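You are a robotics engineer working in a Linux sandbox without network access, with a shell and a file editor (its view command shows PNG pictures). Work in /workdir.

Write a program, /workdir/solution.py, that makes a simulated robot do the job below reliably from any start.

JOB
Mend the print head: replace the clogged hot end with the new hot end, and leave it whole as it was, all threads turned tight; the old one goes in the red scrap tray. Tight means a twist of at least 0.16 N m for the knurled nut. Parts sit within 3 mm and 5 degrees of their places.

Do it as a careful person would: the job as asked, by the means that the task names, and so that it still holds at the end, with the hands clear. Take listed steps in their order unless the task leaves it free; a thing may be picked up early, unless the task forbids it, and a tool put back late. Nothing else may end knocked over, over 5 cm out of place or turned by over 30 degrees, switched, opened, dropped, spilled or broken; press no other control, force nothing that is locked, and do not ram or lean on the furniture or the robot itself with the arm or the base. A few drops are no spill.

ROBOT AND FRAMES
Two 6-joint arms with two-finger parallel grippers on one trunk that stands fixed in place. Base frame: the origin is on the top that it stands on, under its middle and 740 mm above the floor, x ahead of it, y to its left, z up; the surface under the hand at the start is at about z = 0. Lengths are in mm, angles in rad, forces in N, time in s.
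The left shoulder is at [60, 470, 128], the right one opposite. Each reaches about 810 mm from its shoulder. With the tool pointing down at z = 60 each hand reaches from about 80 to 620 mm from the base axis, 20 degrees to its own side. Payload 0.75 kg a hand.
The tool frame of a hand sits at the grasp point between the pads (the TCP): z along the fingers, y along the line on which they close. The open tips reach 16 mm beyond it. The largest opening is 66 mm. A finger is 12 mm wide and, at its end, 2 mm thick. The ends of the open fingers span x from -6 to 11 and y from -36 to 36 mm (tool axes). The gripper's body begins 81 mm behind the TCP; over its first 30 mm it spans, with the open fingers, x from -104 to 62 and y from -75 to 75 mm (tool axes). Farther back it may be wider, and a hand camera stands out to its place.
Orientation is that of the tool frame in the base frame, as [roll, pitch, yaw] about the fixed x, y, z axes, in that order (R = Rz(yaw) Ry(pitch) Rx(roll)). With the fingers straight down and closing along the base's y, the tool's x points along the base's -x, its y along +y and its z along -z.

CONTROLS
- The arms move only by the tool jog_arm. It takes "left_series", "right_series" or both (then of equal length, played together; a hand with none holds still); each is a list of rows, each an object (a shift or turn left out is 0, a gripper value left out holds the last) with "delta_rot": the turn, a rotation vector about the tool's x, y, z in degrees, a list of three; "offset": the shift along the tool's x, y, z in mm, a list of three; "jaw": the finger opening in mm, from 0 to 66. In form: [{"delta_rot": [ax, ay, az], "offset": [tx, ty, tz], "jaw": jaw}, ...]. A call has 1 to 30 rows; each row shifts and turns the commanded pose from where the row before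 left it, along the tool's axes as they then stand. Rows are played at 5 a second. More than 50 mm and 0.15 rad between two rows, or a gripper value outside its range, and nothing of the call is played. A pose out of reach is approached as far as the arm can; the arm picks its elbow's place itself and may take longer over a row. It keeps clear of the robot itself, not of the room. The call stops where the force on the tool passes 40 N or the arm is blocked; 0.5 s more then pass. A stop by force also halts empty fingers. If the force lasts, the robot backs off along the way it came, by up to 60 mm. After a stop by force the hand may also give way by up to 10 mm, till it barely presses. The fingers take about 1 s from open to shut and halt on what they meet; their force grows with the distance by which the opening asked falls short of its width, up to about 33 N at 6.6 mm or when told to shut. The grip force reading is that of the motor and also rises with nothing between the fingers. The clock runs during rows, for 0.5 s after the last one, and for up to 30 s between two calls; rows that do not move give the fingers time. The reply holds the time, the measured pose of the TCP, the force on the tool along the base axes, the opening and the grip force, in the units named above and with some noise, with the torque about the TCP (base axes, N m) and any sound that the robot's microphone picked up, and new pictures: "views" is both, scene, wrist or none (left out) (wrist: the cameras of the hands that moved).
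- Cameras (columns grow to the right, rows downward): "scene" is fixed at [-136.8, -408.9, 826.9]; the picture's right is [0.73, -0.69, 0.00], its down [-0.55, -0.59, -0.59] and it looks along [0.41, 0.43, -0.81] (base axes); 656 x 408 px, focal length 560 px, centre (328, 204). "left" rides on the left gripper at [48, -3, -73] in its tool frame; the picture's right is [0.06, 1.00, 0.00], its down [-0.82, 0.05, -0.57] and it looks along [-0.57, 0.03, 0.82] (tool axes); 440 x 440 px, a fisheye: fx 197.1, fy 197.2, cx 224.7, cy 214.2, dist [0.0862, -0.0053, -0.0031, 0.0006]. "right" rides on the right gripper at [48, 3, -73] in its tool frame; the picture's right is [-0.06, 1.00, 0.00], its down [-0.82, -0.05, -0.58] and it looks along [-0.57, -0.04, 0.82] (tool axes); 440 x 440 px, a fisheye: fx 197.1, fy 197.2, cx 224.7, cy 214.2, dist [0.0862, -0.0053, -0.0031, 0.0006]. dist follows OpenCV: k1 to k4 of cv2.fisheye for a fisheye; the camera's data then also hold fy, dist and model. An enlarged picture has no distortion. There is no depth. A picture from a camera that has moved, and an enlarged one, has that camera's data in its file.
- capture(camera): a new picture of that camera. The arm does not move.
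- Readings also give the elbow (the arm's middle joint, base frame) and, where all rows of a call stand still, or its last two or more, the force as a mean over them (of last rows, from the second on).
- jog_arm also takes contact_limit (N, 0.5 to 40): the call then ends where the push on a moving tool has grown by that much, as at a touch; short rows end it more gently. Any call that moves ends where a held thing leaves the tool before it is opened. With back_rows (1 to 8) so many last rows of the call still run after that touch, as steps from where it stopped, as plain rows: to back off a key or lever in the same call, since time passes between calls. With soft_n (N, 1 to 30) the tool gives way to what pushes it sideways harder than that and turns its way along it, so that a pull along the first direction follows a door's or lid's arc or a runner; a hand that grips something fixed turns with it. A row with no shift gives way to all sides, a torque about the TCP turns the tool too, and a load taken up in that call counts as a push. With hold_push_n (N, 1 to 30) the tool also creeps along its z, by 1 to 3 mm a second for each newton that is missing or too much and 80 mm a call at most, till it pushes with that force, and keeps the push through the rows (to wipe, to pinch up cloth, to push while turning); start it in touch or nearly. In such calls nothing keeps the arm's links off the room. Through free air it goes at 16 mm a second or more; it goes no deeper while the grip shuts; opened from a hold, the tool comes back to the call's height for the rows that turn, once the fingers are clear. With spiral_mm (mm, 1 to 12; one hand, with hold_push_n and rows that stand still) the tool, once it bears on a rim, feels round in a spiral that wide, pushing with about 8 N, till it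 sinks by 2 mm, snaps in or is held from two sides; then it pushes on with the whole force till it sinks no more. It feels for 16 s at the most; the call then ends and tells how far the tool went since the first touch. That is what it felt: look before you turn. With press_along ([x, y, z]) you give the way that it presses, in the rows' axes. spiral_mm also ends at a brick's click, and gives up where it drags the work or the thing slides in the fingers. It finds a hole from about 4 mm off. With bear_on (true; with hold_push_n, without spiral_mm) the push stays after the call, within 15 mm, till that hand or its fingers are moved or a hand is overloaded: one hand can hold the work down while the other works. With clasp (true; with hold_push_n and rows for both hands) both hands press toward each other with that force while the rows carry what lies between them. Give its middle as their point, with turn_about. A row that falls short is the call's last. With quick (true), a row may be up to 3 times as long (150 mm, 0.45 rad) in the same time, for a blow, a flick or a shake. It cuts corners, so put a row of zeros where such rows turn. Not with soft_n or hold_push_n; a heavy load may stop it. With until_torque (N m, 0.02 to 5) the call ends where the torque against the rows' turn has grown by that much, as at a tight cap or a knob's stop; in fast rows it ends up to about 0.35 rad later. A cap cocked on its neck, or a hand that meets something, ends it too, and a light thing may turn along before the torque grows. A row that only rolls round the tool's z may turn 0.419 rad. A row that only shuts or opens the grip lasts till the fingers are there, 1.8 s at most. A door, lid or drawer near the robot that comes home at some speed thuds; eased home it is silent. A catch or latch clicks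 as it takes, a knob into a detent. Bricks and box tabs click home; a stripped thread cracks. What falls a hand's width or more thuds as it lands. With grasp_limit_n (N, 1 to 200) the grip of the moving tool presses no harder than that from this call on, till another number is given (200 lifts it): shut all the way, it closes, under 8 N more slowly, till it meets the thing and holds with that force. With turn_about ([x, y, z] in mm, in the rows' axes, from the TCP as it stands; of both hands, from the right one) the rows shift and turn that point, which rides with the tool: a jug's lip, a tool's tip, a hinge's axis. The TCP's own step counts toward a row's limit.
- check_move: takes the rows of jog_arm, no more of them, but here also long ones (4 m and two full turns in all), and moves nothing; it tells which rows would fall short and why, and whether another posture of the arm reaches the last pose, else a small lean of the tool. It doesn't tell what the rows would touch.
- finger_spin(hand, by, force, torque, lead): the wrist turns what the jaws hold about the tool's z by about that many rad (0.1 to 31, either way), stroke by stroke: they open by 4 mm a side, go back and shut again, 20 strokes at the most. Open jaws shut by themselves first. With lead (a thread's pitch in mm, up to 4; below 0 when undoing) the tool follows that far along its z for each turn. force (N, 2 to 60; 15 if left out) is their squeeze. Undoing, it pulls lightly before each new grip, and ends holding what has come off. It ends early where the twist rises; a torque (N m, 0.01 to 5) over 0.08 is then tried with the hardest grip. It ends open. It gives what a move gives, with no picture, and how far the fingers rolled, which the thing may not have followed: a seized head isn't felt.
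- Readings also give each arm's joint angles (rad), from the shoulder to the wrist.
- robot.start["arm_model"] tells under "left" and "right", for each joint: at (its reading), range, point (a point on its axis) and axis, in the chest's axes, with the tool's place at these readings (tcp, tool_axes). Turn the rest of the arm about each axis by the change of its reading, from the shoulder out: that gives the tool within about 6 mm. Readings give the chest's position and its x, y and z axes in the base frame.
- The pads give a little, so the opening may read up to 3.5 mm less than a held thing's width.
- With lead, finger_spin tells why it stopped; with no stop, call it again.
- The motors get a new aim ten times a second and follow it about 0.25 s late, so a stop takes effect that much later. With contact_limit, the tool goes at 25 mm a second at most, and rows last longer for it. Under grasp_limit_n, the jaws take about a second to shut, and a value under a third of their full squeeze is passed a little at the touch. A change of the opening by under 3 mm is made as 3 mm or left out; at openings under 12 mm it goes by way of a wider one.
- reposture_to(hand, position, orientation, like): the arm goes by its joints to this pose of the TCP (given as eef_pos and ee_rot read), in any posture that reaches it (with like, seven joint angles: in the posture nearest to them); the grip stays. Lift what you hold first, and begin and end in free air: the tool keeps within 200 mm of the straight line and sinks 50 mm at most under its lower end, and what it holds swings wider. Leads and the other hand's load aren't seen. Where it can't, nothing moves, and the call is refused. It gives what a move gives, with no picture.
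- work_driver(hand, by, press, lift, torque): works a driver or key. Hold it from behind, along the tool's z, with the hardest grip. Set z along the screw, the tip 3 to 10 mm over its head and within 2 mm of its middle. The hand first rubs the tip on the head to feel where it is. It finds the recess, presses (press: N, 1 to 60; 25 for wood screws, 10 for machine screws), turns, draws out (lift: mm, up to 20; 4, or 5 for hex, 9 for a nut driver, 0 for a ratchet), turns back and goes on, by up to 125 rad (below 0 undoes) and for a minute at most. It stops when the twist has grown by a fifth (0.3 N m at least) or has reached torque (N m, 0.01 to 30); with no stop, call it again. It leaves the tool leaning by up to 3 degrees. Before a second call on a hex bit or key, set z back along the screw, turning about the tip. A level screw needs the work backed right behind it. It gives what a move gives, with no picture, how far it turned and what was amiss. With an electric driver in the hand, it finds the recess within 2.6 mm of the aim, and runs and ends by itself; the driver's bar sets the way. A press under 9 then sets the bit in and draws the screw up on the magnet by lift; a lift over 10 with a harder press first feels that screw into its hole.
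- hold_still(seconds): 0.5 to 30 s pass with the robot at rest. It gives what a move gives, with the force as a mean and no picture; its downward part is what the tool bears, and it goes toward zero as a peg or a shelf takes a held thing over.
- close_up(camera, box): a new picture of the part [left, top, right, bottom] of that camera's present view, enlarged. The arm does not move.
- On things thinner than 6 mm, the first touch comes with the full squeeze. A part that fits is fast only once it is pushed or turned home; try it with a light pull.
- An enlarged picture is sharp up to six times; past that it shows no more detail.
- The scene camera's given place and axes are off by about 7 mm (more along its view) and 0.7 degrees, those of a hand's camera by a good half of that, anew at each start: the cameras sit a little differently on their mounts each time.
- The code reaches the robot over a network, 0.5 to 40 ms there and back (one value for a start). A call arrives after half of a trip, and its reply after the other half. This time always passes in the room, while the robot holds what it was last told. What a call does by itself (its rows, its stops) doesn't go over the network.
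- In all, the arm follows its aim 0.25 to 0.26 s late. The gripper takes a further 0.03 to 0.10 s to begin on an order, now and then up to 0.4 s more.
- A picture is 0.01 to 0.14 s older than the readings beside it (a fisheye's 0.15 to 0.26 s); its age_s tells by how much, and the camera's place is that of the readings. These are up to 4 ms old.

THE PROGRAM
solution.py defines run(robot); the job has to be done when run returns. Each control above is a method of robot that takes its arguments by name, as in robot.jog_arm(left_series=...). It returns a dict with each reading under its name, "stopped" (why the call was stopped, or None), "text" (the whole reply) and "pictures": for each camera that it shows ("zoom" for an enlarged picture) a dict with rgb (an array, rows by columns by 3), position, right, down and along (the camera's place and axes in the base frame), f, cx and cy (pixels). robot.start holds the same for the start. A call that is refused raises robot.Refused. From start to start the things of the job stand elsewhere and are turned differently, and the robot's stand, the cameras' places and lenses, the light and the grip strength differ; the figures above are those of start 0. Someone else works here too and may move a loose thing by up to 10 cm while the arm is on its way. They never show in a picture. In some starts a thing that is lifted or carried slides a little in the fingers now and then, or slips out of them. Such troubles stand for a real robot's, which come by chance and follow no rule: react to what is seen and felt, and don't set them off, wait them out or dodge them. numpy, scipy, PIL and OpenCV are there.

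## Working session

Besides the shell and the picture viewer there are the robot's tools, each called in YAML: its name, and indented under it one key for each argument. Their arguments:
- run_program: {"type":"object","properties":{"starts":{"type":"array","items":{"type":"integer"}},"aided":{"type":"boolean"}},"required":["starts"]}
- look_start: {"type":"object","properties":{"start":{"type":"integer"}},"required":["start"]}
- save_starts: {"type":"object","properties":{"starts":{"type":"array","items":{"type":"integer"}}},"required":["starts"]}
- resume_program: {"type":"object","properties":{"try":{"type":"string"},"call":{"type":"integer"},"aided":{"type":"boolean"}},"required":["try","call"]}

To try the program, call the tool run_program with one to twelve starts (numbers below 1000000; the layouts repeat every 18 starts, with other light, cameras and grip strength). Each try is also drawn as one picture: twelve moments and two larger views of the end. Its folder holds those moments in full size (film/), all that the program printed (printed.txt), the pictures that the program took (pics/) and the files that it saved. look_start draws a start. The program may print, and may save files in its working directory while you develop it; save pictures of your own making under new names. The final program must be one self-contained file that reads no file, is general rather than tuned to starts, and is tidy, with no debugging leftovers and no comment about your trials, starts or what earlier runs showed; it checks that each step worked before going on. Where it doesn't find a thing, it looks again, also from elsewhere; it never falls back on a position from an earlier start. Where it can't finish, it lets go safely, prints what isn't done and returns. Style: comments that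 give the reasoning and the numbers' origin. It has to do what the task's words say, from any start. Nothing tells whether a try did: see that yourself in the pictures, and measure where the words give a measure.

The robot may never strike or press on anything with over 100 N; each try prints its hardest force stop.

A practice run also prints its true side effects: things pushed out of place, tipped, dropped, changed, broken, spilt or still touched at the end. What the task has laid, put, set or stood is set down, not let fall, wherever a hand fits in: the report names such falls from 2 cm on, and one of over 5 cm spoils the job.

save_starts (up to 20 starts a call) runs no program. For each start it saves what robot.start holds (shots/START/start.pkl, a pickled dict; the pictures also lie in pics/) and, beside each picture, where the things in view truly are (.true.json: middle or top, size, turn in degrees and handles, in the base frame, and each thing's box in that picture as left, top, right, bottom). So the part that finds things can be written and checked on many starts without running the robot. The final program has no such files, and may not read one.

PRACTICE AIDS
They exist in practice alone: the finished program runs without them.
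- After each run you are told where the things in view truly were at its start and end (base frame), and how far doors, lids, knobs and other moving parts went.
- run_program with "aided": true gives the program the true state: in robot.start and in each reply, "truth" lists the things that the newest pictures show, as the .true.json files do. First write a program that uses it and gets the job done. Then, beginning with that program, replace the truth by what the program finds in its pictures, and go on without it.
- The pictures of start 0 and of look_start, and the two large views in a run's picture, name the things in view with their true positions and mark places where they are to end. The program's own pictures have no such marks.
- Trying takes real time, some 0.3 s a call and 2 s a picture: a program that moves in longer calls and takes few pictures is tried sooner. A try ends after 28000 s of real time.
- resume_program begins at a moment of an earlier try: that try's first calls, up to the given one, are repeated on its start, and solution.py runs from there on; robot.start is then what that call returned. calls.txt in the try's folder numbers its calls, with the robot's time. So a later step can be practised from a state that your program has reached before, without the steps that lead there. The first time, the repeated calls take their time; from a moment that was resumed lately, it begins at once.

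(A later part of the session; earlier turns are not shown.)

```bash
cd /workdir; cat src/d_kin.py src/e_arm.py
```

```text
# ---------------------------------------------------------------------------
# The arm's kinematics. Joints are counted waist, shoulder, elbow, forearm
# roll, wrist pitch, tool roll, in radians; the left arm reads its three
# turning joints with the opposite sign.
# ---------------------------------------------------------------------------

DOWN = turn("y", 180)
X, Y, Z = np.eye(3)


def hinge(axis, angle):
    i, j = (axis + 1) % 3, (axis + 2) % 3
    t = np.eye(4)
    t[i, i] = t[j, j] = np.cos(angle)
    t[j, i] = np.sin(angle)
    t[i, j] = -t[j, i]
    return t


class Chain:
    """Six joints with a wrist whose three axes meet, sized from the arm model."""

    AXES = (2, 1, 1, 0, 1, 0)
    READ = [0, 1, 3, 4, 5, 6]

    def __init__(self, start, side):
        model = start["arm_model"][side]
        points = np.array(model["point"]) + start["chest position"]
        self.sign = np.array([-1, 1, 1, -1, 1, -1]) if side == "left" else np.ones(6)
        self.limits = np.array(model["range"])[self.READ]
        self.shoulder = points[1]
        upper = points[3] - points[1]
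        self.upper, self.fore = np.linalg.norm(upper), np.linalg.norm(points[5] - points[3])
        self.hand = np.linalg.norm(np.array(model["tcp"]) - model["point"][5])
        self.lean = np.arccos(upper[2] / self.upper) * np.sign(upper[:2] @ (points[5] - points[1])[:2]) - model["at"][1]
        self.links = [shift(*self.shoulder), np.eye(4),
                      shift(self.upper * np.sin(self.lean), 0, self.upper * np.cos(self.lean)) @ turn("y", -90),
                      np.eye(4), shift(self.fore), np.eye(4), shift(self.hand) @ turn("y", 90)]

    def frames(self, q):
        """The frame behind each joint, and last the tool's."""
        t, out = np.eye(4), []
        for link, axis, angle in zip(self.links, self.AXES, q):
            t = t @ link @ hinge(axis, angle)
            out.append(t)
        return out + [t @ self.links[6]]

    def tool(self, q):
        return self.frames(q)[6]

    def jacobian(self, q):
        frames = self.frames(q)
        axes = np.array([f[:3, a] for f, a in zip(frames, self.AXES)])
        levers = frames[6][:3, 3] - np.array([f[:3, 3] for f in frames[:6]])
        return np.hstack([np.cross(axes, levers), axes]).T

    def postures(self, tool, margin=0.0):
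        """The joint angles, elbow up, that give this tool pose: none, one or two."""
        wrist = apply(tool, (0, 0, -self.hand)) - self.shoulder
        span = np.linalg.norm(wrist)
        if not 100 < span < self.upper + self.fore - 1 - 100 * margin:
            return []
        at_shoulder = np.arccos((self.upper ** 2 + span ** 2 - self.fore ** 2) / (2 * self.upper * span))
        at_wrist = np.arccos((self.fore ** 2 + span ** 2 - self.upper ** 2) / (2 * self.fore * span))
        slope = np.arccos(wrist[2] / span)
        shoulder = slope - at_shoulder - self.lean
        arm = [np.arctan2(wrist[1], wrist[0]), shoulder, slope + at_wrist - shoulder]
        r = (inv(self.frames(arm + [0, 0, 0])[5]) @ tool @ turn("y", -90))[:3, :3]
        found = [np.array(arm + [np.arctan2(s * r[1, 0], -s * r[2, 0]), s * np.arccos(np.clip(r[0, 0], -1, 1)),
                                 np.arctan2(s * r[0, 1], s * r[0, 2])]) for s in (1, -1)]
        return [q for q in found if np.all((q > self.limits[:, 0] + margin) & (q < self.limits[:, 1] - margin))]

    def nearest(self, tool, near, margin=0.0):
        return min(self.postures(tool, margin), key=lambda q: np.abs(q - near).sum(), default=None)


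# ---------------------------------------------------------------------------
# One arm with its camera. Its readings are some millimetres and degrees off,
# so every picture of the print head (which is screwed down) teaches a filter
# where the tool truly is. All poses handed to an arm are true ones.
# ---------------------------------------------------------------------------


class Trouble(Exception):
    """A step did not work."""


class Bumped(Trouble):
    """A move through what should be free air was stopped."""


class Unreachable(Trouble):
    """An arm can't get to a pose, or not without touching something."""


class Moved(Trouble):
    """A thing is no longer where it was."""


class Dropped(Trouble):
    """The held thing has left the fingers."""


class Arm:
    # Half the band in which friction holds each joint still, and how far
    # gravity pulls it off its aim (rad), from slow sweeps of the joints.
    FRICTION = np.array([4, 9, 8, 1.5, 1.5, 4]) * 1e-3
    SAG = np.array([0, 14, 8, 0, 3, 0]) * 1e-3
    # The filter's state: six joint offsets (rad), six joint bendings under the
    # hand's weight, the arm's base (shift, turn), the camera's turn on its
    # mount, and a rest (shift, turn) that holds only near the present posture.
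    DOUBT = np.r_[np.radians([2, 1.5, 1.5, 2, 2, 2]), np.radians([0.01, 0.6, 0.6, 1, 1, 0.01]),
                  spread((8, 8, 2), (0.2, 0.2, 1)), np.radians([0.5] * 3), spread(0.8, 0.2)]

    def __init__(self, robot, side):
        self.robot, self.side = robot, side
        self.chain = Chain(robot.start, side)
        self.unlearn()
        self.sag, self.way, self.travel = self.SAG.copy(), np.zeros(6), 0.0
        self.q = self.held = None
        self.note(robot.start)
        self.aim = self.reading
        self.lens = View(robot.start["pictures"][side])
        self.mount, self.calibrated = inv(self.reading) @ self.lens.told, False

    def unlearn(self):
        self.state, self.cover = np.zeros(len(self.DOUBT)), np.diag(self.DOUBT ** 2)

    def note(self, reply):
        """Takes in the readings. The pose is read more finely than the joints."""
        self.reply = reply
        self.reading = pose(Rotation.from_euler("xyz", reply[self.side + "_ee_rot"]).as_matrix(),
                            reply[self.side + "_eef_pos"])
        q = np.array(reply[self.side + "_joint angles"])[Chain.READ] * self.chain.sign
        slopes = self.chain.jacobian(q) * np.array([1, 1, 1, 300, 300, 300])[:, None]
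        miss = gap(self.chain.tool(q), self.reading) * [1, 1, 1, 300, 300, 300]
        q = q + np.linalg.solve(slopes.T @ slopes + 300 ** 2 * 0.1 * np.eye(6), slopes.T @ miss)
        if self.q is not None:
            self.travel += np.abs(q - self.q)[:5].max()
        self.q = q
        self.opening = reply[self.side + "_gripper_width"]
        self.force, self.torque = np.array(reply[self.side + "_force"]), np.array(reply[self.side + "_wrist_torque"])
        return reply

    def true_at(self, q, state=None):
        state = self.state if state is None else state
        weight_at = apply(self.chain.tool(q), (-15, 0, -110))
        lever = [f[:3, a] @ np.cross(weight_at - f[:3, 3], -Z) / 400
                 for f, a in zip(self.chain.frames(q), Chain.AXES)]
        tool = self.chain.tool(q + state[:6] + state[6:12] * lever)
        return moved(twist(state[12:18]) @ tool, state[21:27])

    @property
    def tool(self):
        return self.true_at(self.q)

    def camera_at(self, state):
        return self.true_at(self.q, state) @ self.mount @ twist(np.r_[0, 0, 0, state[18:21]])

    @property
    def camera(self):
        return self.camera_at(self.state)

    @property
    def eye(self):
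        """The camera's pose in the tool frame."""
        return inv(self.tool) @ self.camera

    def joints_for(self, target, near):
        """The readings at which the tool truly stands at target."""
        q, asked = near, target
        for _ in range(3):
            asked = moved(asked, gap(self.true_at(q), target)) if q is not near else moved(
                target, gap(self.true_at(q), self.chain.tool(q)))
            q = self.chain.nearest(asked, q)
            if q is None:
                raise Unreachable("a pose is out of the %s arm's reach" % self.side)
        return q

    def expect(self, place):
        """Where a thing at place should show in the camera, how that depends
        on the filter's state, and how sure it is (in the thing's axes)."""
        fade = np.exp(-self.travel / 0.3)
        keep = np.r_[np.ones(21), np.full(6, fade)]
        self.state, self.travel = self.state * keep, 0.0
        self.cover = self.cover * np.outer(keep, keep) + np.diag((1 - keep ** 2) * self.DOUBT ** 2)
        seen = inv(self.camera) @ place
        slopes = np.stack([untwist(inv(seen) @ inv(self.camera_at(self.state + 1e-4 * e)) @ place) / 1e-4
                           for e in np.eye(len(self.state))], 1)
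        return seen, slopes, np.sqrt(np.diag(slopes @ self.cover @ slopes.T))

    def learn(self, place, found):
        """A Kalman step from the fit of a thing that is known to be at place."""
        noise = np.linalg.inv(found.known + 1e-6 * np.eye(6)) + np.diag(spread(0.05, 0.05) ** 2)
        seen, slopes, _ = self.expect(place)
        # The play in the gears may have shifted since the last picture.
        self.cover[21:, 21:] += np.diag(spread(0.3, 0.05) ** 2)
        gain = self.cover @ slopes.T @ np.linalg.inv(slopes @ self.cover @ slopes.T + noise)
        before = self.state
        for _ in range(3):
            miss = untwist(inv(inv(self.camera) @ place) @ found.place)
            self.state = before + gain @ (miss + slopes @ (self.state - before))
        self.cover -= gain @ slopes @ self.cover

    # -- pictures

    def picture(self):
        return View(self.robot.capture(camera=self.side)["pictures"][self.side])

    def close_up(self, points, margin=8):
        """An enlarged picture around points that are given in the camera's
        frame. It has no distortion, so it is kept within 55 degrees (200 pixels)
        of the lens's axis, where things are not drawn out too much."""
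        whole = self.lens
        pixels = whole.pixels(points)
        low = np.clip(pixels.min(0) - margin, whole.centre - 190, whole.centre + 110)
        high = np.clip(pixels.max(0) + margin, low + 70, whole.centre + 190)
        box = [float(v) for v in (*low, *high)]
        return View(self.robot.close_up(camera=self.side, box=box)["pictures"]["zoom"])

    def in_the_way(self):
        """The hand as a body that hides things from its own camera."""
        return fingers(self.opening) + PALM, inv(self.eye)

    def calibrate(self):
        """Finds the camera's place on its mount from the outline of the finger
        tips, which are darker than anything behind them."""
        picture = self.robot.close_up(camera=self.side, box=[125, 110, 325, 310])["pictures"]["zoom"]
        view = View({**picture, "rgb": np.repeat(picture["rgb"].max(2, keepdims=True), 3, 2)})
        tips = fingers(self.opening, "black", -14)
        found = max((fit(view, tips, shift(z=depth) @ inv(self.mount), spread(4, 0.4), search=48)
                     for depth in (-8, -4, 0, 4, 8)), key=lambda f: f.share)
        if found.share > 0.8:
            self.mount, self.calibrated = inv(found.place), True
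            self.unlearn()

    # -- moves

    def play(self, aims, jaw=None, rest=0, **options):
        """Sends aims (poses as the arm reads them) as rows of jog_arm. Returns
        whether a stop that the options ask for came; any other is raised."""
        aims = list(aims) + [aims[-1]] * rest
        for first in range(0, len(aims), 30):
            way = [self.aim] + aims[first:first + 30]
            steps = [untwist(inv(a) @ b) for a, b in zip(way, way[1:])]
            rows = [{"offset": s[:3].round(4).tolist(), "delta_rot": np.degrees(s[3:]).round(5).tolist()} for s in steps]
            if jaw is not None:
                rows[0]["jaw"] = float(np.clip(jaw, 0, 66))
            try:
                stopped = self.note(self.robot.jog_arm(**{self.side + "_series": rows}, **options))["stopped"]
            except self.robot.Refused as refusal:
                raise Unreachable(str(refusal))
            self.aim = way[-1]
            if stopped:
                # After a stop the robot aims at where the tool is read or, after
                # a touch, at the nearest place on the line of the rows.
                line = [a @ twist(part * s) for a, s in zip(way, steps) for part in np.linspace(0, 1, 21)]
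                nearest = min(line, key=lambda aim: np.linalg.norm(aim[:3, 3] - self.reading[:3, 3]))
                self.aim, self.way = nearest if "row's line" in stopped else self.reading, np.zeros(6)
            self.feel_load()
            if stopped:
                if "as was asked" in stopped or "amount asked" in stopped:
                    return True
                raise Bumped(stopped)
        return False

    def feel_load(self):
        """Fingers that have shut 4 mm beyond a thing's width have lost it."""
        thing = self.held
        if thing and self.opening < thing.width - 4:
            thing.last_place, self.held = self.tool @ thing.grip, None
            raise Dropped("the %s slipped out of the fingers" % thing.name)

    def line(self, q, target, speed):
        """Postures, a row apart, on the straight line from posture q to target."""
        start, postures = self.true_at(q), []
        whole = gap(start, target)
        count = int(np.ceil(max(1e-3, np.linalg.norm(whole[:3]) * 5 / speed, np.linalg.norm(whole[3:]) / 0.11)))
        for k in range(1, count + 1):
            q = self.joints_for(moved(start, whole * k / count), q)
            postures.append(q)
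        return postures

    def arc(self, q, goal, speed):
        """Postures, a row apart, with all joints turning evenly from q to goal."""
        rates = np.array([self.chain.jacobian(p) @ (goal - q) for p in np.linspace(q, goal, 7)])
        count = np.ceil(max(1e-3, np.linalg.norm(rates[:, :3], axis=1).max() * 5 / speed,
                            np.linalg.norm(rates[:, 3:], axis=1).max() / 0.11))
        return list(np.linspace(q, goal, int(count) + 1)[1:])

    def follow(self, postures, jaw=None, rest=0, **options):
        """Each joint is aimed ahead by its friction and against its sag, so
        that the tool keeps to the way. What is left over corrects the sag."""
        begun, aims = self.q, []
        for before, q in zip([begun] + postures, postures):
            self.way = np.where(np.abs(q - before) > 0.0007, np.sign(q - before), self.way)
            aims.append(self.chain.tool(q + self.way * self.FRICTION - self.sag))
        if self.play(aims, jaw, rest, **options):
            return False
        left = self.q - postures[-1]
        if rest:
            self.sag += np.clip(left, -0.006, 0.006) * np.where(np.abs(postures[-1] - begun) > 0.004, 0.7, 0)
        return True

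    def go(self, target, speed=60, jaw=None, rest=1, **options):
        """A straight move at speed mm/s; false if a touch ended it."""
        return self.follow(self.line(self.q, target, speed), jaw, rest, **options)

    def settle(self, target, point=(0, 0, 0), across=0.7, along=1.5, tries=6):
        """Nudges the joints until a point that rides with the tool is within
        across and along (mm, level and upright) of where target puts it."""
        for attempt in range(tries + 1):
            miss = apply(target, point) - apply(self.tool, point)
            tilt = np.degrees(np.linalg.norm(gap(self.tool, target)[3:]))
            done = np.hypot(*miss[:2]) < across and abs(miss[2]) < along and tilt < 1.0
            if done or attempt == tries:
                return done
            # The wrist has little friction, so the last millimetre or two are
            # left to it: half a degree of tilt does no harm.
            whole = self.joints_for(target, self.q) - self.q
            slopes = self.chain.jacobian(self.q)
            slopes[:3] += np.cross(slopes[3:].T, target[:3, :3] @ np.array(point, float)).T
            weight = np.r_[1 / across, 1 / across, 1 / along, [1 / np.radians(0.7)] * 3]
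            stiff = np.where(np.sign(whole) == self.way, 60, 30000 * self.FRICTION)
            heavy = slopes * weight[:, None]
            # Each move scatters by 0.5 mm, so only three quarters of a miss are made up.
            step = 0.75 * np.linalg.solve(heavy.T @ heavy + np.diag(stiff ** 2.0), heavy.T @ heavy @ whole)
            way = np.where(np.abs(step) > 0.0008, np.sign(step), self.way)
            aim = self.chain.nearest(self.aim, self.q) + step + 0.7 * (way - self.way) * self.FRICTION
            self.way = way
            self.play([self.chain.tool(aim)], rest=1)

    def relax(self):
        """Takes back half of the lead against friction; a joint that keeps it
        all creeps on by some millimetres while the hand rolls."""
        self.play([self.chain.tool(self.chain.nearest(self.aim, self.q) - 0.5 * self.way * self.FRICTION)])
        self.way = 0.5 * self.way

    def roll(self, to, step=23, rest=1, **options):
        """Turns the last joint alone to an angle; 23 degrees is about the most for a row."""
        degrees = to - np.degrees(self.chain.nearest(self.aim, self.q)[5])
        count = int(np.ceil(abs(degrees) / step + 1e-6))
        aims = [self.aim @ turn("z", degrees * (k + 1) / count) for k in range(count)]
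        return self.play(aims, rest=rest, **options)

    def jaws(self, opening):
        self.play([self.aim], opening, rest=2)
        return self.opening
```

```bash
cd /workdir; cat src/f_bench.py
```

```text
# ---------------------------------------------------------------------------
# The bench: what stands where, and how it is found.
# ---------------------------------------------------------------------------


def levelled(place):
    """The same place and heading, flat on the table."""
    return shift(*place[:2, 3]) @ turn("z", heading(place[:3, 0]))


def corners(solids, place):
    return apply(place, np.vstack([s.corners for s in solids]))


def head_guesses(view, camera):
    """Places for the print head: two orange patches as far apart as its nuts.
    Each pair comes twice, since the rail may be on either side."""
    nuts = [points.mean(0) for points, area in view.patches(camera, "orange", 121) if 250 < area < 1400]
    return [shift(*(a + b)[:2] / 2) @ turn("z", heading(a - b) - 90) for a in nuts for b in nuts
            if abs(np.linalg.norm(a - b) - 56) < 9 and np.linalg.norm(a[:2]) < 550]


def bare_table(view, camera):
    """The pixels that show bare table: wide, smooth areas of about the colour
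    of the widest. Shadows have soft edges and so belong to it; paper is a third
    brighter and is cut off by its own edge."""
    soft = cv2.GaussianBlur(view.tones, (0, 0), 1.0)
    edges = np.sqrt(sum(np.sum(np.gradient(soft * [3, 1, 1], axis=k) ** 2, 2) for k in (0, 1)))
    pixels = np.stack(np.meshgrid(*map(np.arange, view.size)), -1)
    near = view.holds(pixels, 3) & (np.linalg.norm(view.on_level(camera, pixels, 0) - (220, 0, 0), axis=2) < 520)
    grey = near & (np.linalg.norm(soft[..., 1:], axis=2) < 0.4) & (view.smooth.min(2) > 40)
    if not grey.any():
        return grey
    smooth = grey & (edges < max(0.03, 3.5 * np.percentile(edges[grey], 30)))
    labels, count = ndimage.label(ndimage.binary_opening(smooth, np.ones((3, 3))))
    if not count:
        return smooth
    numbers = np.arange(1, count + 1)
    sizes = ndimage.sum(smooth, labels, numbers)
    tones = np.stack([ndimage.median(soft[..., k], labels, numbers) for k in range(3)], 1)
    off = tones - tones[np.argmax(sizes)]
    alike = (off[:, 0] > -0.2) & (off[:, 0] < 0.08) & (np.linalg.norm(off[:, 1:], axis=1) < 0.09)
    return ndimage.binary_dilation(np.r_[False, alike & (sizes > 400)][labels], iterations=2)


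class Thing:
    """A loose part. Its place is None while it is lost; grip is its pose in the
    tool frame while it is held, and width the opening that holds it."""

    # How far a guess from a picture may be off, in the part's own axes.
    DOUBT = spread((4, 4, 2), (1, 1, 5))

    def __init__(self, name, solids):
        self.name, self.solids = name, solids
        self.points = sprinkle(solids, 8)
        self.place = self.last_place = self.grip = None
        self.width = 0.0


def long_way(points):
    """The level pose of the smallest rectangle round some points, x along it."""
    (x, y), (length, width), degrees = cv2.minAreaRect(np.float32(points[:, :2]))
    return shift(x, y) @ turn("z", degrees + 90 * (length < width))


class Tray(Thing):
    def guesses(self, view, camera):
        return [long_way(points) for points, area in view.patches(camera, "red", 28) if area > 5000]


class Extruder(Thing):
    def guesses(self, view, camera):
        return [long_way(points) @ turn("z", way) for points, area in view.patches(camera, "teal", 31)
                if 1800 < area < 5500 for way in (90, -90)]


class Nut(Thing):
    DOUBT = spread((4, 4, 1), (0.3, 0.3, 0.1))

    def guesses(self, view, camera):
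        return [shift(*points.mean(0)[:2]) for points, area in view.patches(camera, "orange", 11) if 300 < area < 1000]


class HotEnd(Thing):
    DOUBT = spread((3, 4, 4), (6, 4, 0.1))

    def guesses(self, view, camera):
        """From each blue patch of a sock's size, the likeliest ways for the rest.
        On the table it rests on flange and fins, 84 degrees from upright; it
        is steeper where it leans on something."""
        found = []
        for points, area in view.patches(camera, "blue", 10):
            if 60 < area < 520:
                ways = [shift(*points.mean(0)) @ turn("z", azimuth) @ turn("y", tilt) @ shift(z=44)
                        for azimuth in range(0, 360, 15) for tilt in (84,)]
                found += sorted(ways, key=lambda w: -merit(view, self.solids, inv(camera) @ w))[:2]
        return found


class Bench:
    """The print head, the loose parts, the leaflet and a map of the table."""

    CELL, CORNER = 4.0, np.array([-40.0, -480.0])
    UNSEEN, FREE, TAKEN = 0, 1, 2
    # What else lies on the table (the parts of another kit) is about this high.
    CLUTTER = 35.0

    def __init__(self):
        self.head, self.leaflet, self.kept = None, [], []
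        self.nuts = [Nut("knurled nut", NUT), Nut("knurled nut", NUT)]
        self.extruder, self.tray = Extruder("extruder", EXTRUDER), Tray("scrap tray", TRAY)
        self.old, self.new = HotEnd("clogged hot end", CLOGGED), HotEnd("new hot end", HOT_END)
        self.things = self.nuts + [self.extruder, self.tray, self.old, self.new]
        self.map = np.zeros((150, 225), int)
        self.cells = np.stack(np.meshgrid(*map(np.arange, self.map.shape), [0], indexing="ij"), -1)[:, :, 0] * self.CELL
        self.cells[..., :2] += self.CORNER
        self.to_clutter = np.full(self.map.shape, 99.0)

    def seat(self, thing):
        """Where a part sits in the whole print head."""
        if thing in self.nuts:
            return self.head @ shift(0, STUD * (2 * self.nuts.index(thing) - 1), DECK + 33)
        return self.head @ shift(z=DECK)

    def seated(self, thing):
        """Whether a part is within 2 mm and 3 degrees of its seat; a nut may
        be anywhere on its thread. Only the extruder has a front."""
        if thing.place is None:
            return False
        off = inv(self.seat(thing)) @ thing.place
        return (np.hypot(*off[:2, 3]) < 2 and -2 < off[2, 3] < (THREAD + 2 if thing in self.nuts else 2)
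                and angle_between(off[:3, 2], Z) < 3 and (thing is not self.extruder or abs(heading(off[:3, 0])) < 3))

    def under(self, thing):
        """What a thing may lie in, and so is no obstacle to handling it."""
        return [self.tray] if thing is self.old else []

    def bodies(self, without=()):
        """Solids and place of all that stands still."""
        fixed = [(TRUNK, np.eye(4))] + self.leaflet
        if self.head is not None and "head" not in without:
            fixed += [(FRAME, self.head), (STAND, self.head)]
        return fixed + [(t.solids, t.place) for t in self.things if t.place is not None and t not in without]

    def seen_by(self, arm, without=()):
        """The same in an arm's camera, with the hand and what it holds."""
        bodies = [(solids, inv(arm.camera) @ place) for solids, place in self.bodies(without)] + [arm.in_the_way()]
        if arm.held and arm.held not in without:
            bodies.append((arm.held.solids, inv(arm.eye) @ arm.held.grip))
        return bodies

    def on_map(self, values, points):
        index = np.round((points[..., :2] - self.CORNER) / self.CELL).astype(int)
        return values[tuple(np.moveaxis(np.clip(index, 0, np.array(self.map.shape) - 1), -1, 0))]

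    def chart(self, arm, view):
        """Enters in the map what a picture shows of the table."""
        points = apply(inv(arm.camera), self.cells)
        pixels = view.pixels(points)
        bare = view.read(bare_table(view, arm.camera).astype(np.float32), pixels) > 0.5
        stuff, _ = first_hit(self.seen_by(arm), unit(points.reshape(-1, 3)))
        # Known things and the hand hide the table, give or take three cells.
        hidden = ndimage.binary_dilation((stuff != "table").reshape(self.map.shape), iterations=3)
        # Rays over 50 degrees from upright would draw small things out too far.
        steep = np.linalg.norm(self.cells[..., :2] - arm.camera[:2, 3], axis=2) < 1.2 * arm.camera[2, 3]
        shown = view.holds(pixels, 8) & steep
        self.map[shown & ~hidden & ~bare] = self.TAKEN
        self.map[shown & bare & (stuff == "table").reshape(self.map.shape)] = self.FREE
        self.tidy()

    def tidy(self):
        """Strikes from the map all specks, and the patches that lie wholly within
        28 mm of known things: those are their own shadows and fringes."""
        patches, _ = ndimage.label(ndimage.binary_opening(self.map == self.TAKEN, np.ones((2, 2))))
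        apart = self.distance(self.cells[patches > 0] + 10 * Z, self.bodies()) > 28
        taken = np.isin(patches, patches[patches > 0][apart])
        self.map[(self.map == self.TAKEN) & ~taken] = self.UNSEEN
        self.to_clutter = np.minimum(ndimage.distance_transform_edt(~taken) * self.CELL, 99.0)

    def put(self, thing, place):
        """Notes a thing's place; clutter that the map had there was the thing."""
        thing.place = thing.last_place = place
        level = self.cells[self.map == self.TAKEN] + apply(place, thing.points.mean(0))[2] * Z
        self.map[self.map == self.TAKEN] = np.where(self.distance(level, [(thing.solids, place)]) < 12, self.UNSEEN, self.TAKEN)
        self.tidy()

    def find_leaflet(self):
        """The leaflet, an A3 sheet, stands behind the head and leans away from it.
        Its foot is the longest line with free table before it and none behind."""
        depths, along = np.arange(50, 420, 2.0), np.arange(-600, 600, self.CELL)
        lines = np.stack(np.meshgrid(depths, along, [0], indexing="ij"), -1)[:, :, 0]
        most = 25
        for degrees in range(-36, 37):
            frame = self.head @ turn("z", degrees)
            state = self.on_map(self.map, apply(frame, lines))
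            free, taken = state == self.FREE, state == self.TAKEN
            # 4 and 8 mm before a line, and 4 and 24 mm behind it.
            foot = np.sum(free[:-16] & free[2:-14] & taken[6:-10] & taken[16:], 1)
            row = np.argmax(ndimage.gaussian_filter1d(foot.astype(float), 1)) + 4
            if foot[row - 4] > most:
                most, covered = foot[row - 4], (1.0 * taken - free)[row + 4:row + 14].mean(0)
                # The map has every edge two pixels, here 6 mm, too far out.
                place = frame @ shift(depths[row] + 6)
        if most > 25:
            # Where an end of it is hidden, all places that fit as well are kept clear.
            score = np.convolve(covered, np.ones(int(SHEET / self.CELL)), "same")
            middles = along[score > score.max() - 2]
            ends = middles.min() - SHEET / 2, middles.max() + SHEET / 2
            self.leaflet = [([Solid("label", *[[(x, y, z) for x, z in LEAFLET] for y in ends], traced=False)], place)]
            self.map[self.distance(self.cells, self.leaflet) < 10] = self.UNSEEN
            self.tidy()

    @staticmethod
    def distance(points, bodies):
        """From each point to the nearest body; a little short near edges."""
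        nearest = np.full(points.shape[:-1], np.inf)
        for solids, place in bodies:
            local = apply(inv(place), points)
            for solid in solids:
                nearest = np.minimum(nearest, (local @ solid.normals.T - solid.offsets).max(-1))
        return nearest

    def off_trunk(self, points):
        return self.distance(points, [(TRUNK, np.eye(4))]).min()

    def room(self, points, without=()):
        """The least distance of some points from all that is on the table."""
        clutter = np.maximum(self.on_map(self.to_clutter, points), points[:, 2] - self.CLUTTER)
        return min(self.distance(points, self.bodies(without)).min(), clutter.min())

    def free_spots(self, radius):
        """Places on the table, seen to be bare, for a thing of some radius: the
        roomiest first and, of like ones, those near the print head. The strip
        along the table's edge is left out; the lane beside the head, where a hand
        comes in level, and the ground round the new hot end come last."""
        cells = self.cells[::3, ::3].reshape(-1, 3)
        seen = ndimage.distance_transform_edt(self.map == self.FREE)[::3, ::3].ravel() * self.CELL
        room = np.minimum(seen + 10, self.distance(cells + 5 * Z, self.bodies() + self.kept)) - radius
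        x, y, _ = apply(inv(self.head), cells).T
        score = np.minimum(room, 35) - 0.05 * np.hypot(x, y) - 25 * (x > -75 - radius)
        if self.new.place is not None:
            score += np.minimum(self.distance(cells + 14 * Z, [(HOT_END, self.new.place)]) - radius, 55)
        good = (room > 14) & (cells[:, 0] > 45 + radius) & (np.hypot(x, y) < 340) & (cells[:, 0] < 430)
        return [shift(*cell) for cell in cells[good][np.argsort(-score[good])]]

    # -- looking

    def sight_head(self, arm, view=None):
        """Teaches an arm where it is from a picture of the print head."""
        seen, _, doubt = arm.expect(self.head)
        parts = [self.extruder] if self.seated(self.extruder) else []
        solids = FRAME + (placed(EXTRUDER, inv(self.head) @ self.extruder.place) if parts else [])
        view = view or arm.close_up(corners(solids, seen))
        reach = 2.5 * np.linalg.norm(doubt[:3]) * view.focal[0] / np.linalg.norm(seen[:3, 3])
        found = fit(view, solids, seen, 2 * doubt + spread(1, 0.3), self.seen_by(arm, parts + ["head"]),
                    search=min(3 * round(reach / 3), 60) if reach > 9 else 0)
        if found.share < 0.55 or found.count < 40:
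            return False
        arm.learn(self.head, found)
        return True

    def measure(self, arm, thing, place, doubt):
        """Fits a thing that is near place in an enlarged picture."""
        seen = inv(arm.camera) @ place
        view = arm.close_up(corners(thing.solids, seen), margin=14)
        others = self.seen_by(arm, [thing])
        found = max((fit(view, thing.solids, seen, doubt, others, search) for search in (0, 48)), key=lambda f: f.merit)
        found.place = arm.camera @ found.place
        return found

    def spot(self, arm, view, thing):
        """Searches a whole picture for a thing, and notes its place if it is there."""
        others, fits = self.seen_by(arm, [thing]), []
        for guess in thing.guesses(view, arm.camera):
            middle = apply(guess, thing.points.mean(0))[None]
            if np.linalg.norm(middle) < 560 and self.distance(middle, self.bodies([thing, self.tray]))[0] > 3:
                fits.append(fit(view, thing.solids, inv(arm.camera) @ guess, thing.DOUBT, others, reaches=(5, 3, 3)))
        for rough in sorted(fits, key=lambda f: -f.share)[:3]:
            if rough.share > 0.5:
                found = self.measure(arm, thing, arm.camera @ rough.place, thing.DOUBT)
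                if found.share > 0.6 and found.count > 30:
                    self.put(thing, found.place)
                    return True
        return False
```

```bash
cd /workdir; cat src/g_hands.py
```

```text
# ---------------------------------------------------------------------------
# Handling: ways through free air, finding, picking up and setting down.
# ---------------------------------------------------------------------------


# The middle of the pads, in the tool frame.
PAD = np.array([3.0, 0.0, 9.0])


class Grasp:
    """A tool pose in a thing's frame, the thing's width there, the opening for
    the way in, and how much room (mm) it is worth to use a better one."""

    def __init__(self, tool, width, opening, cost=0.0):
        self.tool, self.width, self.opening, self.cost = tool, width, opening, cost


class Hands:
    HOVER = 70.0
    # Tool places from which a wrist camera overlooks the work, best first.
    LOOKOUTS = [("right", (200, -150, 260)), ("left", (210, 150, 260)), ("right", (270, -20, 240)),
                ("left", (300, 110, 250)), ("right", (150, -20, 240)), ("right", (260, -250, 240))]

    def __init__(self, robot):
        self.arms = {side: Arm(robot, side) for side in ("right", "left")}
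        self.right = self.arms["right"]
        self.bench = Bench()
        self.working = None

    # -- ways

    def outline(self, arm, opening=None):
        """Points on a hand and its load, in the tool frame."""
        points = hand_points(round(arm.opening if opening is None else opening))
        return np.vstack([points, apply(arm.held.grip, arm.held.points)]) if arm.held else points

    def ease(self, arm, q):
        """How far (mm) a posture is from a bad one: the upper arm at the wall,
        which is 525 mm to the right of the print head; the arm folded back over
        its own base; a wrist so straight that it can't follow rows."""
        wall = -565 if self.bench.head is None else self.bench.head[1, 3] - 525
        elbow = arm.chain.shoulder[1] + arm.chain.upper * np.sin(q[1]) * np.sin(q[0])
        return min(elbow - wall, 300 * (q[1] + 0.85), 300 * (q[4] - 0.2))

    def posture(self, arm, target):
        """The posture for a tool pose, with 30 mm of ease and 0.12 rad left in each joint."""
        return next((q for q in arm.chain.postures(target, 0.12) if self.ease(arm, q) > 30), None)

    def column(self, arm, q):
        """A posture and those straight above it, 20 mm apart, while they are easy."""
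        foot, postures = arm.true_at(q), [q]
        for rise in np.arange(20, 360 - foot[2, 3], 20):
            try:
                above = arm.joints_for(shift(z=rise) @ foot, postures[-1])
            except Unreachable:
                break
            if self.ease(arm, above) < min(20, self.ease(arm, q)) or np.abs(above - postures[-1]).max() > 0.3:
                break
            postures.append(above)
        return postures

    def hubs(self, arm, ends):
        """Postures to pass through: over the print head, where there is room to
        roll, and over the ends of a way, but well out from the trunk."""
        places = [arm.true_at(q)[:2, 3] for q in ends]
        places = [(max(x, 200), y) for x, y in places] + ([] if self.bench.head is None else [self.bench.head[:2, 3]])
        found = [self.posture(arm, shift(x, y, z) @ DOWN) for x, y in places for z in (130, 200, 270)]
        return [np.r_[q[:5], end[5]] for q in found if q is not None for end in ends]

    def route(self, arm, goal, free):
        """The quickest chain of postures to goal: straight up, across by turning
        the joints evenly, and straight down. A link is only tested once it is on
        the quickest chain that is left."""
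        up, down = self.column(arm, arm.q), self.column(arm, goal)[::-1]
        nodes = np.array(up + self.hubs(arm, [arm.q, goal]) + down)
        cost = 0.3 + np.linalg.norm((nodes[:, None] - nodes) * [2, 2, 2, 1, 1, 1], axis=2)
        blocked = [not free(q) for q in nodes]
        cost[blocked] = cost[:, blocked] = 0
        passed = {(k, k + 1) for k in [*range(len(up) - 1), *range(len(nodes) - len(down), len(nodes) - 1)]}
        for link in passed:
            cost[link] = 0.1
        while True:
            before, chain = dijkstra(cost, indices=0, return_predecessors=True)[1], [len(nodes) - 1]
            if before[-1] < 0:
                raise Unreachable("the %s arm finds no free way" % arm.side)
            while chain[0]:
                chain.insert(0, before[chain[0]])
            for a, b in zip(chain, chain[1:]):
                if (a, b) not in passed and not all(map(free, arm.arc(nodes[a], nodes[b], 100))):
                    cost[a, b] = 0
                    break
                passed.add((a, b))
            else:
                return list(nodes[chain])

    def travel(self, arm, target, jaw=None, speed=150):
        """Takes a hand to target, passing everything by 15 mm and the trunk, whose
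        place is less well known, by 25. The other hand makes room."""
        if self.working not in (None, arm):
            self.rest(self.working)
        self.working = arm
        goal = self.posture(arm, target)
        if goal is None:
            raise Unreachable("a pose is out of the %s arm's reach" % arm.side)
        goal, points = arm.joints_for(target, goal), self.outline(arm, max(arm.opening, jaw or 0))
        ease = min(15, self.ease(arm, arm.q) - 3, self.ease(arm, goal) - 3)

        def free(q):
            passing = apply(arm.true_at(q), points)
            return (self.ease(arm, q) > ease and passing[:, 2].min() > 15 and self.bench.room(passing) > 15
                    and self.bench.off_trunk(passing) > 25)

        chain = self.route(arm, goal, free)
        way = [q for a, b in zip(chain, chain[1:]) for q in arm.arc(a, b, speed)]
        # The fingers open only once they are clear.
        clear = next((k for k, q in enumerate(way) if jaw is None or free(q)), 0)
        if clear:
            arm.follow(way[:clear])
        arm.follow(way[clear:], jaw, rest=2)

    def rest(self, arm):
        """Takes an arm off the work, to above the leaflets and to its own side."""
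        self.working = None
        self.travel(arm, shift(380, np.sign(arm.chain.shoulder[1]) * 420, 320) @ DOWN, speed=200)
        self.working = None

    # -- finding

    def look_from(self, side, place):
        arm = self.arms[side]
        self.travel(arm, shift(*place) @ DOWN, jaw=66, speed=200)
        if not arm.calibrated:
            arm.calibrate()
        return arm, arm.picture()

    def find_head(self, arm, view):
        bench, fits = self.bench, []
        seats = [shift(0, side * STUD, DECK + 33) for side in (1, -1)]
        whole = FRAME + placed(EXTRUDER, shift(z=DECK)) + placed(NUT, seats[0]) + placed(NUT, seats[1])
        for guess in head_guesses(view, arm.camera):
            fits.append(fit(view, whole, inv(arm.camera) @ guess, spread(8, 4), [arm.in_the_way()], search=9))
        found = max(fits, key=lambda f: f.share, default=None)
        if found is None or found.share < 0.7:
            return False
        # The picture tells how the camera is tilted; with that known, the
        # head's place is taken anew and the arm's base is put back on its own.
        bench.head = levelled(arm.camera @ found.place)
        arm.learn(bench.head, found)
        bench.head = levelled(inv(twist(arm.state[12:18] * [1, 1, 0, 0, 0, 1])) @ bench.head)
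        arm.state[[12, 13, 17]] = 0
        for thing in bench.nuts + [bench.extruder, bench.old]:
            thing.place = bench.seat(thing)
        return True

    def survey(self):
        """Finds the print head, the tray, the new hot end and the leaflet."""
        bench, sides, found = self.bench, set(), False
        self.rest(self.arms["left"])
        for side, place in self.LOOKOUTS:
            arm, view = self.look_from(side, place)
            if bench.head is None and not self.find_head(arm, view):
                continue
            bench.sight_head(arm, view)
            bench.sight_head(arm)
            for thing in (bench.tray, bench.new):
                if thing.place is None:
                    bench.spot(arm, view, thing)
            bench.chart(arm, view)
            sides.add(side)
            found = self.right.calibrated and bench.tray.place is not None and bench.new.place is not None
            if found and len(sides) == 2 and self.arms["left"].calibrated:
                break
        if not found:
            raise Trouble("the print head, the scrap tray or the new hot end is not to be seen")
        bench.find_leaflet()

    def find(self, thing):
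        """Looks for a thing from above where it was last, then from all lookouts."""
        thing.place, views = None, list(self.LOOKOUTS)
        if thing.last_place is not None:
            x, y, _ = apply(thing.last_place, thing.points.mean(0))
            sides = sorted(self.arms, key=lambda side: self.arms[side] is not self.working)
            views = [(side, (np.clip(x + 20, 150, 290), y, 200)) for side in sides] + views
        for side, place in views:
            try:
                arm, view = self.look_from(side, place)
            except Unreachable:
                continue
            self.bench.sight_head(arm, view)
            if self.bench.spot(arm, view, thing):
                self.bench.chart(arm, view)
                return
        raise Trouble("the %s is not to be seen" % thing.name)

    # -- picking up

    def way_in(self, arm, thing, place, grasp):
        """The least room that a hand has on its way to a grasp; none if the arm
        doesn't reach. The finger tips may come within a millimetre of the table.
        Room at the trunk counts a third, since its place is less well known."""
        ways = [place @ grasp.tool @ shift(z=-back) for back in (0, 15, 35, self.HOVER)]
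        if any(self.posture(arm, tool) is None for tool in ways[::3]):
            return -np.inf
        points = np.vstack([apply(tool, hand_points(grasp.opening)) for tool in ways])
        return min(self.bench.room(points, [thing, *self.bench.under(thing)]), 2 * points[:, 2].min(),
                   self.bench.off_trunk(points) / 3)

    def choose(self, thing, place, grasps, arms, spare=2):
        """The arm and grasp with the most room (up to 8 mm) for their cost, or
        None if no hand would pass with so many mm to spare."""
        best, choice = -np.inf, None
        for grasp in sorted(grasps, key=lambda g: g.cost):
            for arm in (arm for arm in arms if arm.calibrated):
                worth = (arm is self.working) - grasp.cost
                if worth + 8 > best:
                    room = self.way_in(arm, thing, place, grasp)
                    if room > spare and worth + min(room, 8) > best:
                        best, choice = worth + min(room, 8), (arm, grasp)
        return choice

    def approach(self, arm, thing, grasp):
        """Brings the open fingers round a thing, looking at it twice on the way.
        False if it is no longer where it was."""
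        bench = self.bench
        self.travel(arm, thing.place @ grasp.tool @ shift(z=-self.HOVER), jaw=grasp.opening)
        for back in (22, 0):
            if bench.seated(thing):
                if not bench.sight_head(arm):
                    raise Trouble("the print head is not to be made out")
            else:
                found = bench.measure(arm, thing, thing.place, thing.DOUBT)
                strayed = np.abs(apply(found.place, thing.points) - apply(thing.place, thing.points)).max()
                if found.share < 0.55:
                    thing.place = None
                    return False
                bench.put(thing, found.place)
                if strayed > 12 or self.way_in(arm, thing, thing.place, grasp) < 0.5:
                    return False
            target = thing.place @ grasp.tool @ shift(z=-back)
            if not back:
                arm.settle(target @ shift(z=-22), PAD, 1.2, 2.5, tries=4)
            if not arm.go(target, **({} if back else {"contact_limit": 18})):
                arm.go(target @ shift(z=-30))
                return False
        arm.settle(target, PAD, 1.0, 1.0)
        return True

    def take(self, arm, thing, grasp):
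        """Notes that the shut fingers hold a thing. They have centred it and
        turned it square to themselves; the rest is as it lay."""
        off = untwist(inv(arm.tool) @ thing.place @ grasp.tool) * [1, 0, 1, 0, 1, 0]
        thing.grip, thing.width = twist(off) @ inv(grasp.tool), grasp.width
        thing.last_place, thing.place, arm.held = thing.place, None, thing

    def pick(self, thing, grasps, arms, lift=30):
        """Picks a thing up and returns the arm that holds it."""
        for _ in range(6):
            if thing.place is None:
                self.find(thing)
            choice = self.choose(thing, thing.place, grasps, arms)
            if choice is None:
                raise Unreachable("there is no room to grip the %s" % thing.name)
            arm, grasp = choice
            try:
                if not self.approach(arm, thing, grasp):
                    continue
            except Unreachable:
                grasps = [g for g in grasps if np.linalg.norm(gap(g.tool, grasp.tool)[3:]) > 0.3]
                continue
            if abs(arm.jaws(0) - grasp.width) < 2.5:
                self.take(arm, thing, grasp)
                if not arm.go(shift(z=lift) @ arm.tool, speed=40, contact_limit=25):
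                    raise Bumped("the %s is caught on something" % thing.name)
                return arm
            arm.jaws(grasp.opening)
            arm.go(arm.tool @ shift(z=-self.HOVER))
        raise Trouble("the %s can't be gripped" % thing.name)

    def check_grip(self, arm):
        """Measures how the held thing sits: it can slide along the pads and
        turn about the line on which they close."""
        thing = arm.held
        solids, seen = placed(thing.solids, thing.grip), inv(arm.eye)
        view = arm.close_up(corners(solids, seen), margin=20)
        others = self.bench.seen_by(arm, [thing])
        found = fit(view, solids, seen, spread((3, 0.3, 3), (0.5, 5, 0.5)), others, reaches=(24, 12, 8, 5, 3, 3))
        if found.share < 0.5:
            return False
        thing.grip = arm.eye @ found.place @ thing.grip
        return True

    # -- setting down

    def release(self, arm, back=45):
        thing = arm.held
        thing.place = thing.last_place = arm.tool @ thing.grip
        arm.held, here = None, arm.tool
        arm.jaws(thing.width + 14)
        arm.go(here @ shift(z=-back))

    def fits(self, arm, thing, grip, place):
        """Whether a hand can set a thing down at a place and let go of it, 8 mm
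        from all else and 25 mm from the trunk, whose place is less well known."""
        bench = self.bench
        tools = [shift(z=rise) @ place @ inv(grip) for rise in (0, self.HOVER, 25)]
        if any(self.posture(arm, tool) is None for tool in tools[:2]):
            return False
        points = np.vstack([hand_points(round(thing.width + 14)), apply(grip, thing.points)])
        return (bench.off_trunk(apply(tools[0], points)) > 25
                and all(bench.room(apply(tool, points), [thing, *bench.under(thing)]) > 8 for tool in tools))

    def lay(self, arm, places):
        """Sets the held thing down on the first of some places (a function that
        lists them anew from the map) that the hand can reach and that is still
        free when it gets there."""
        thing, bench = arm.held, self.bench

        def fits(place):
            return self.fits(arm, thing, thing.grip, place)

        for _ in range(5):
            place = next(filter(fits, places()), None)
            if place is None:
                break
            self.travel(arm, shift(z=self.HOVER) @ place @ inv(thing.grip), speed=120)
            view, planned = arm.picture(), place
            for tray in bench.under(thing):
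                within = inv(tray.place) @ place
                if not bench.spot(arm, view, tray):
                    raise Moved("the scrap tray has gone")
                place = tray.place @ within
            bench.chart(arm, view)
            self.check_grip(arm)
            if np.linalg.norm(gap(planned, place)[:3]) > 15 or not fits(place):
                continue
            tool = place @ inv(thing.grip)
            arm.go(shift(z=10) @ tool)
            arm.settle(shift(z=10) @ tool, PAD, 2.0, 1.5, tries=3)
            # The arm is soft: it has touched down once it stays behind its aim.
            for depth in (2, 5, 8, 11):
                arm.go(shift(z=-depth) @ tool, speed=25)
                if arm.tool[2, 3] > tool[2, 3] - depth + 1.5:
                    break
            self.release(arm)
            return
        raise Trouble("there is no free place for the %s" % thing.name)
```

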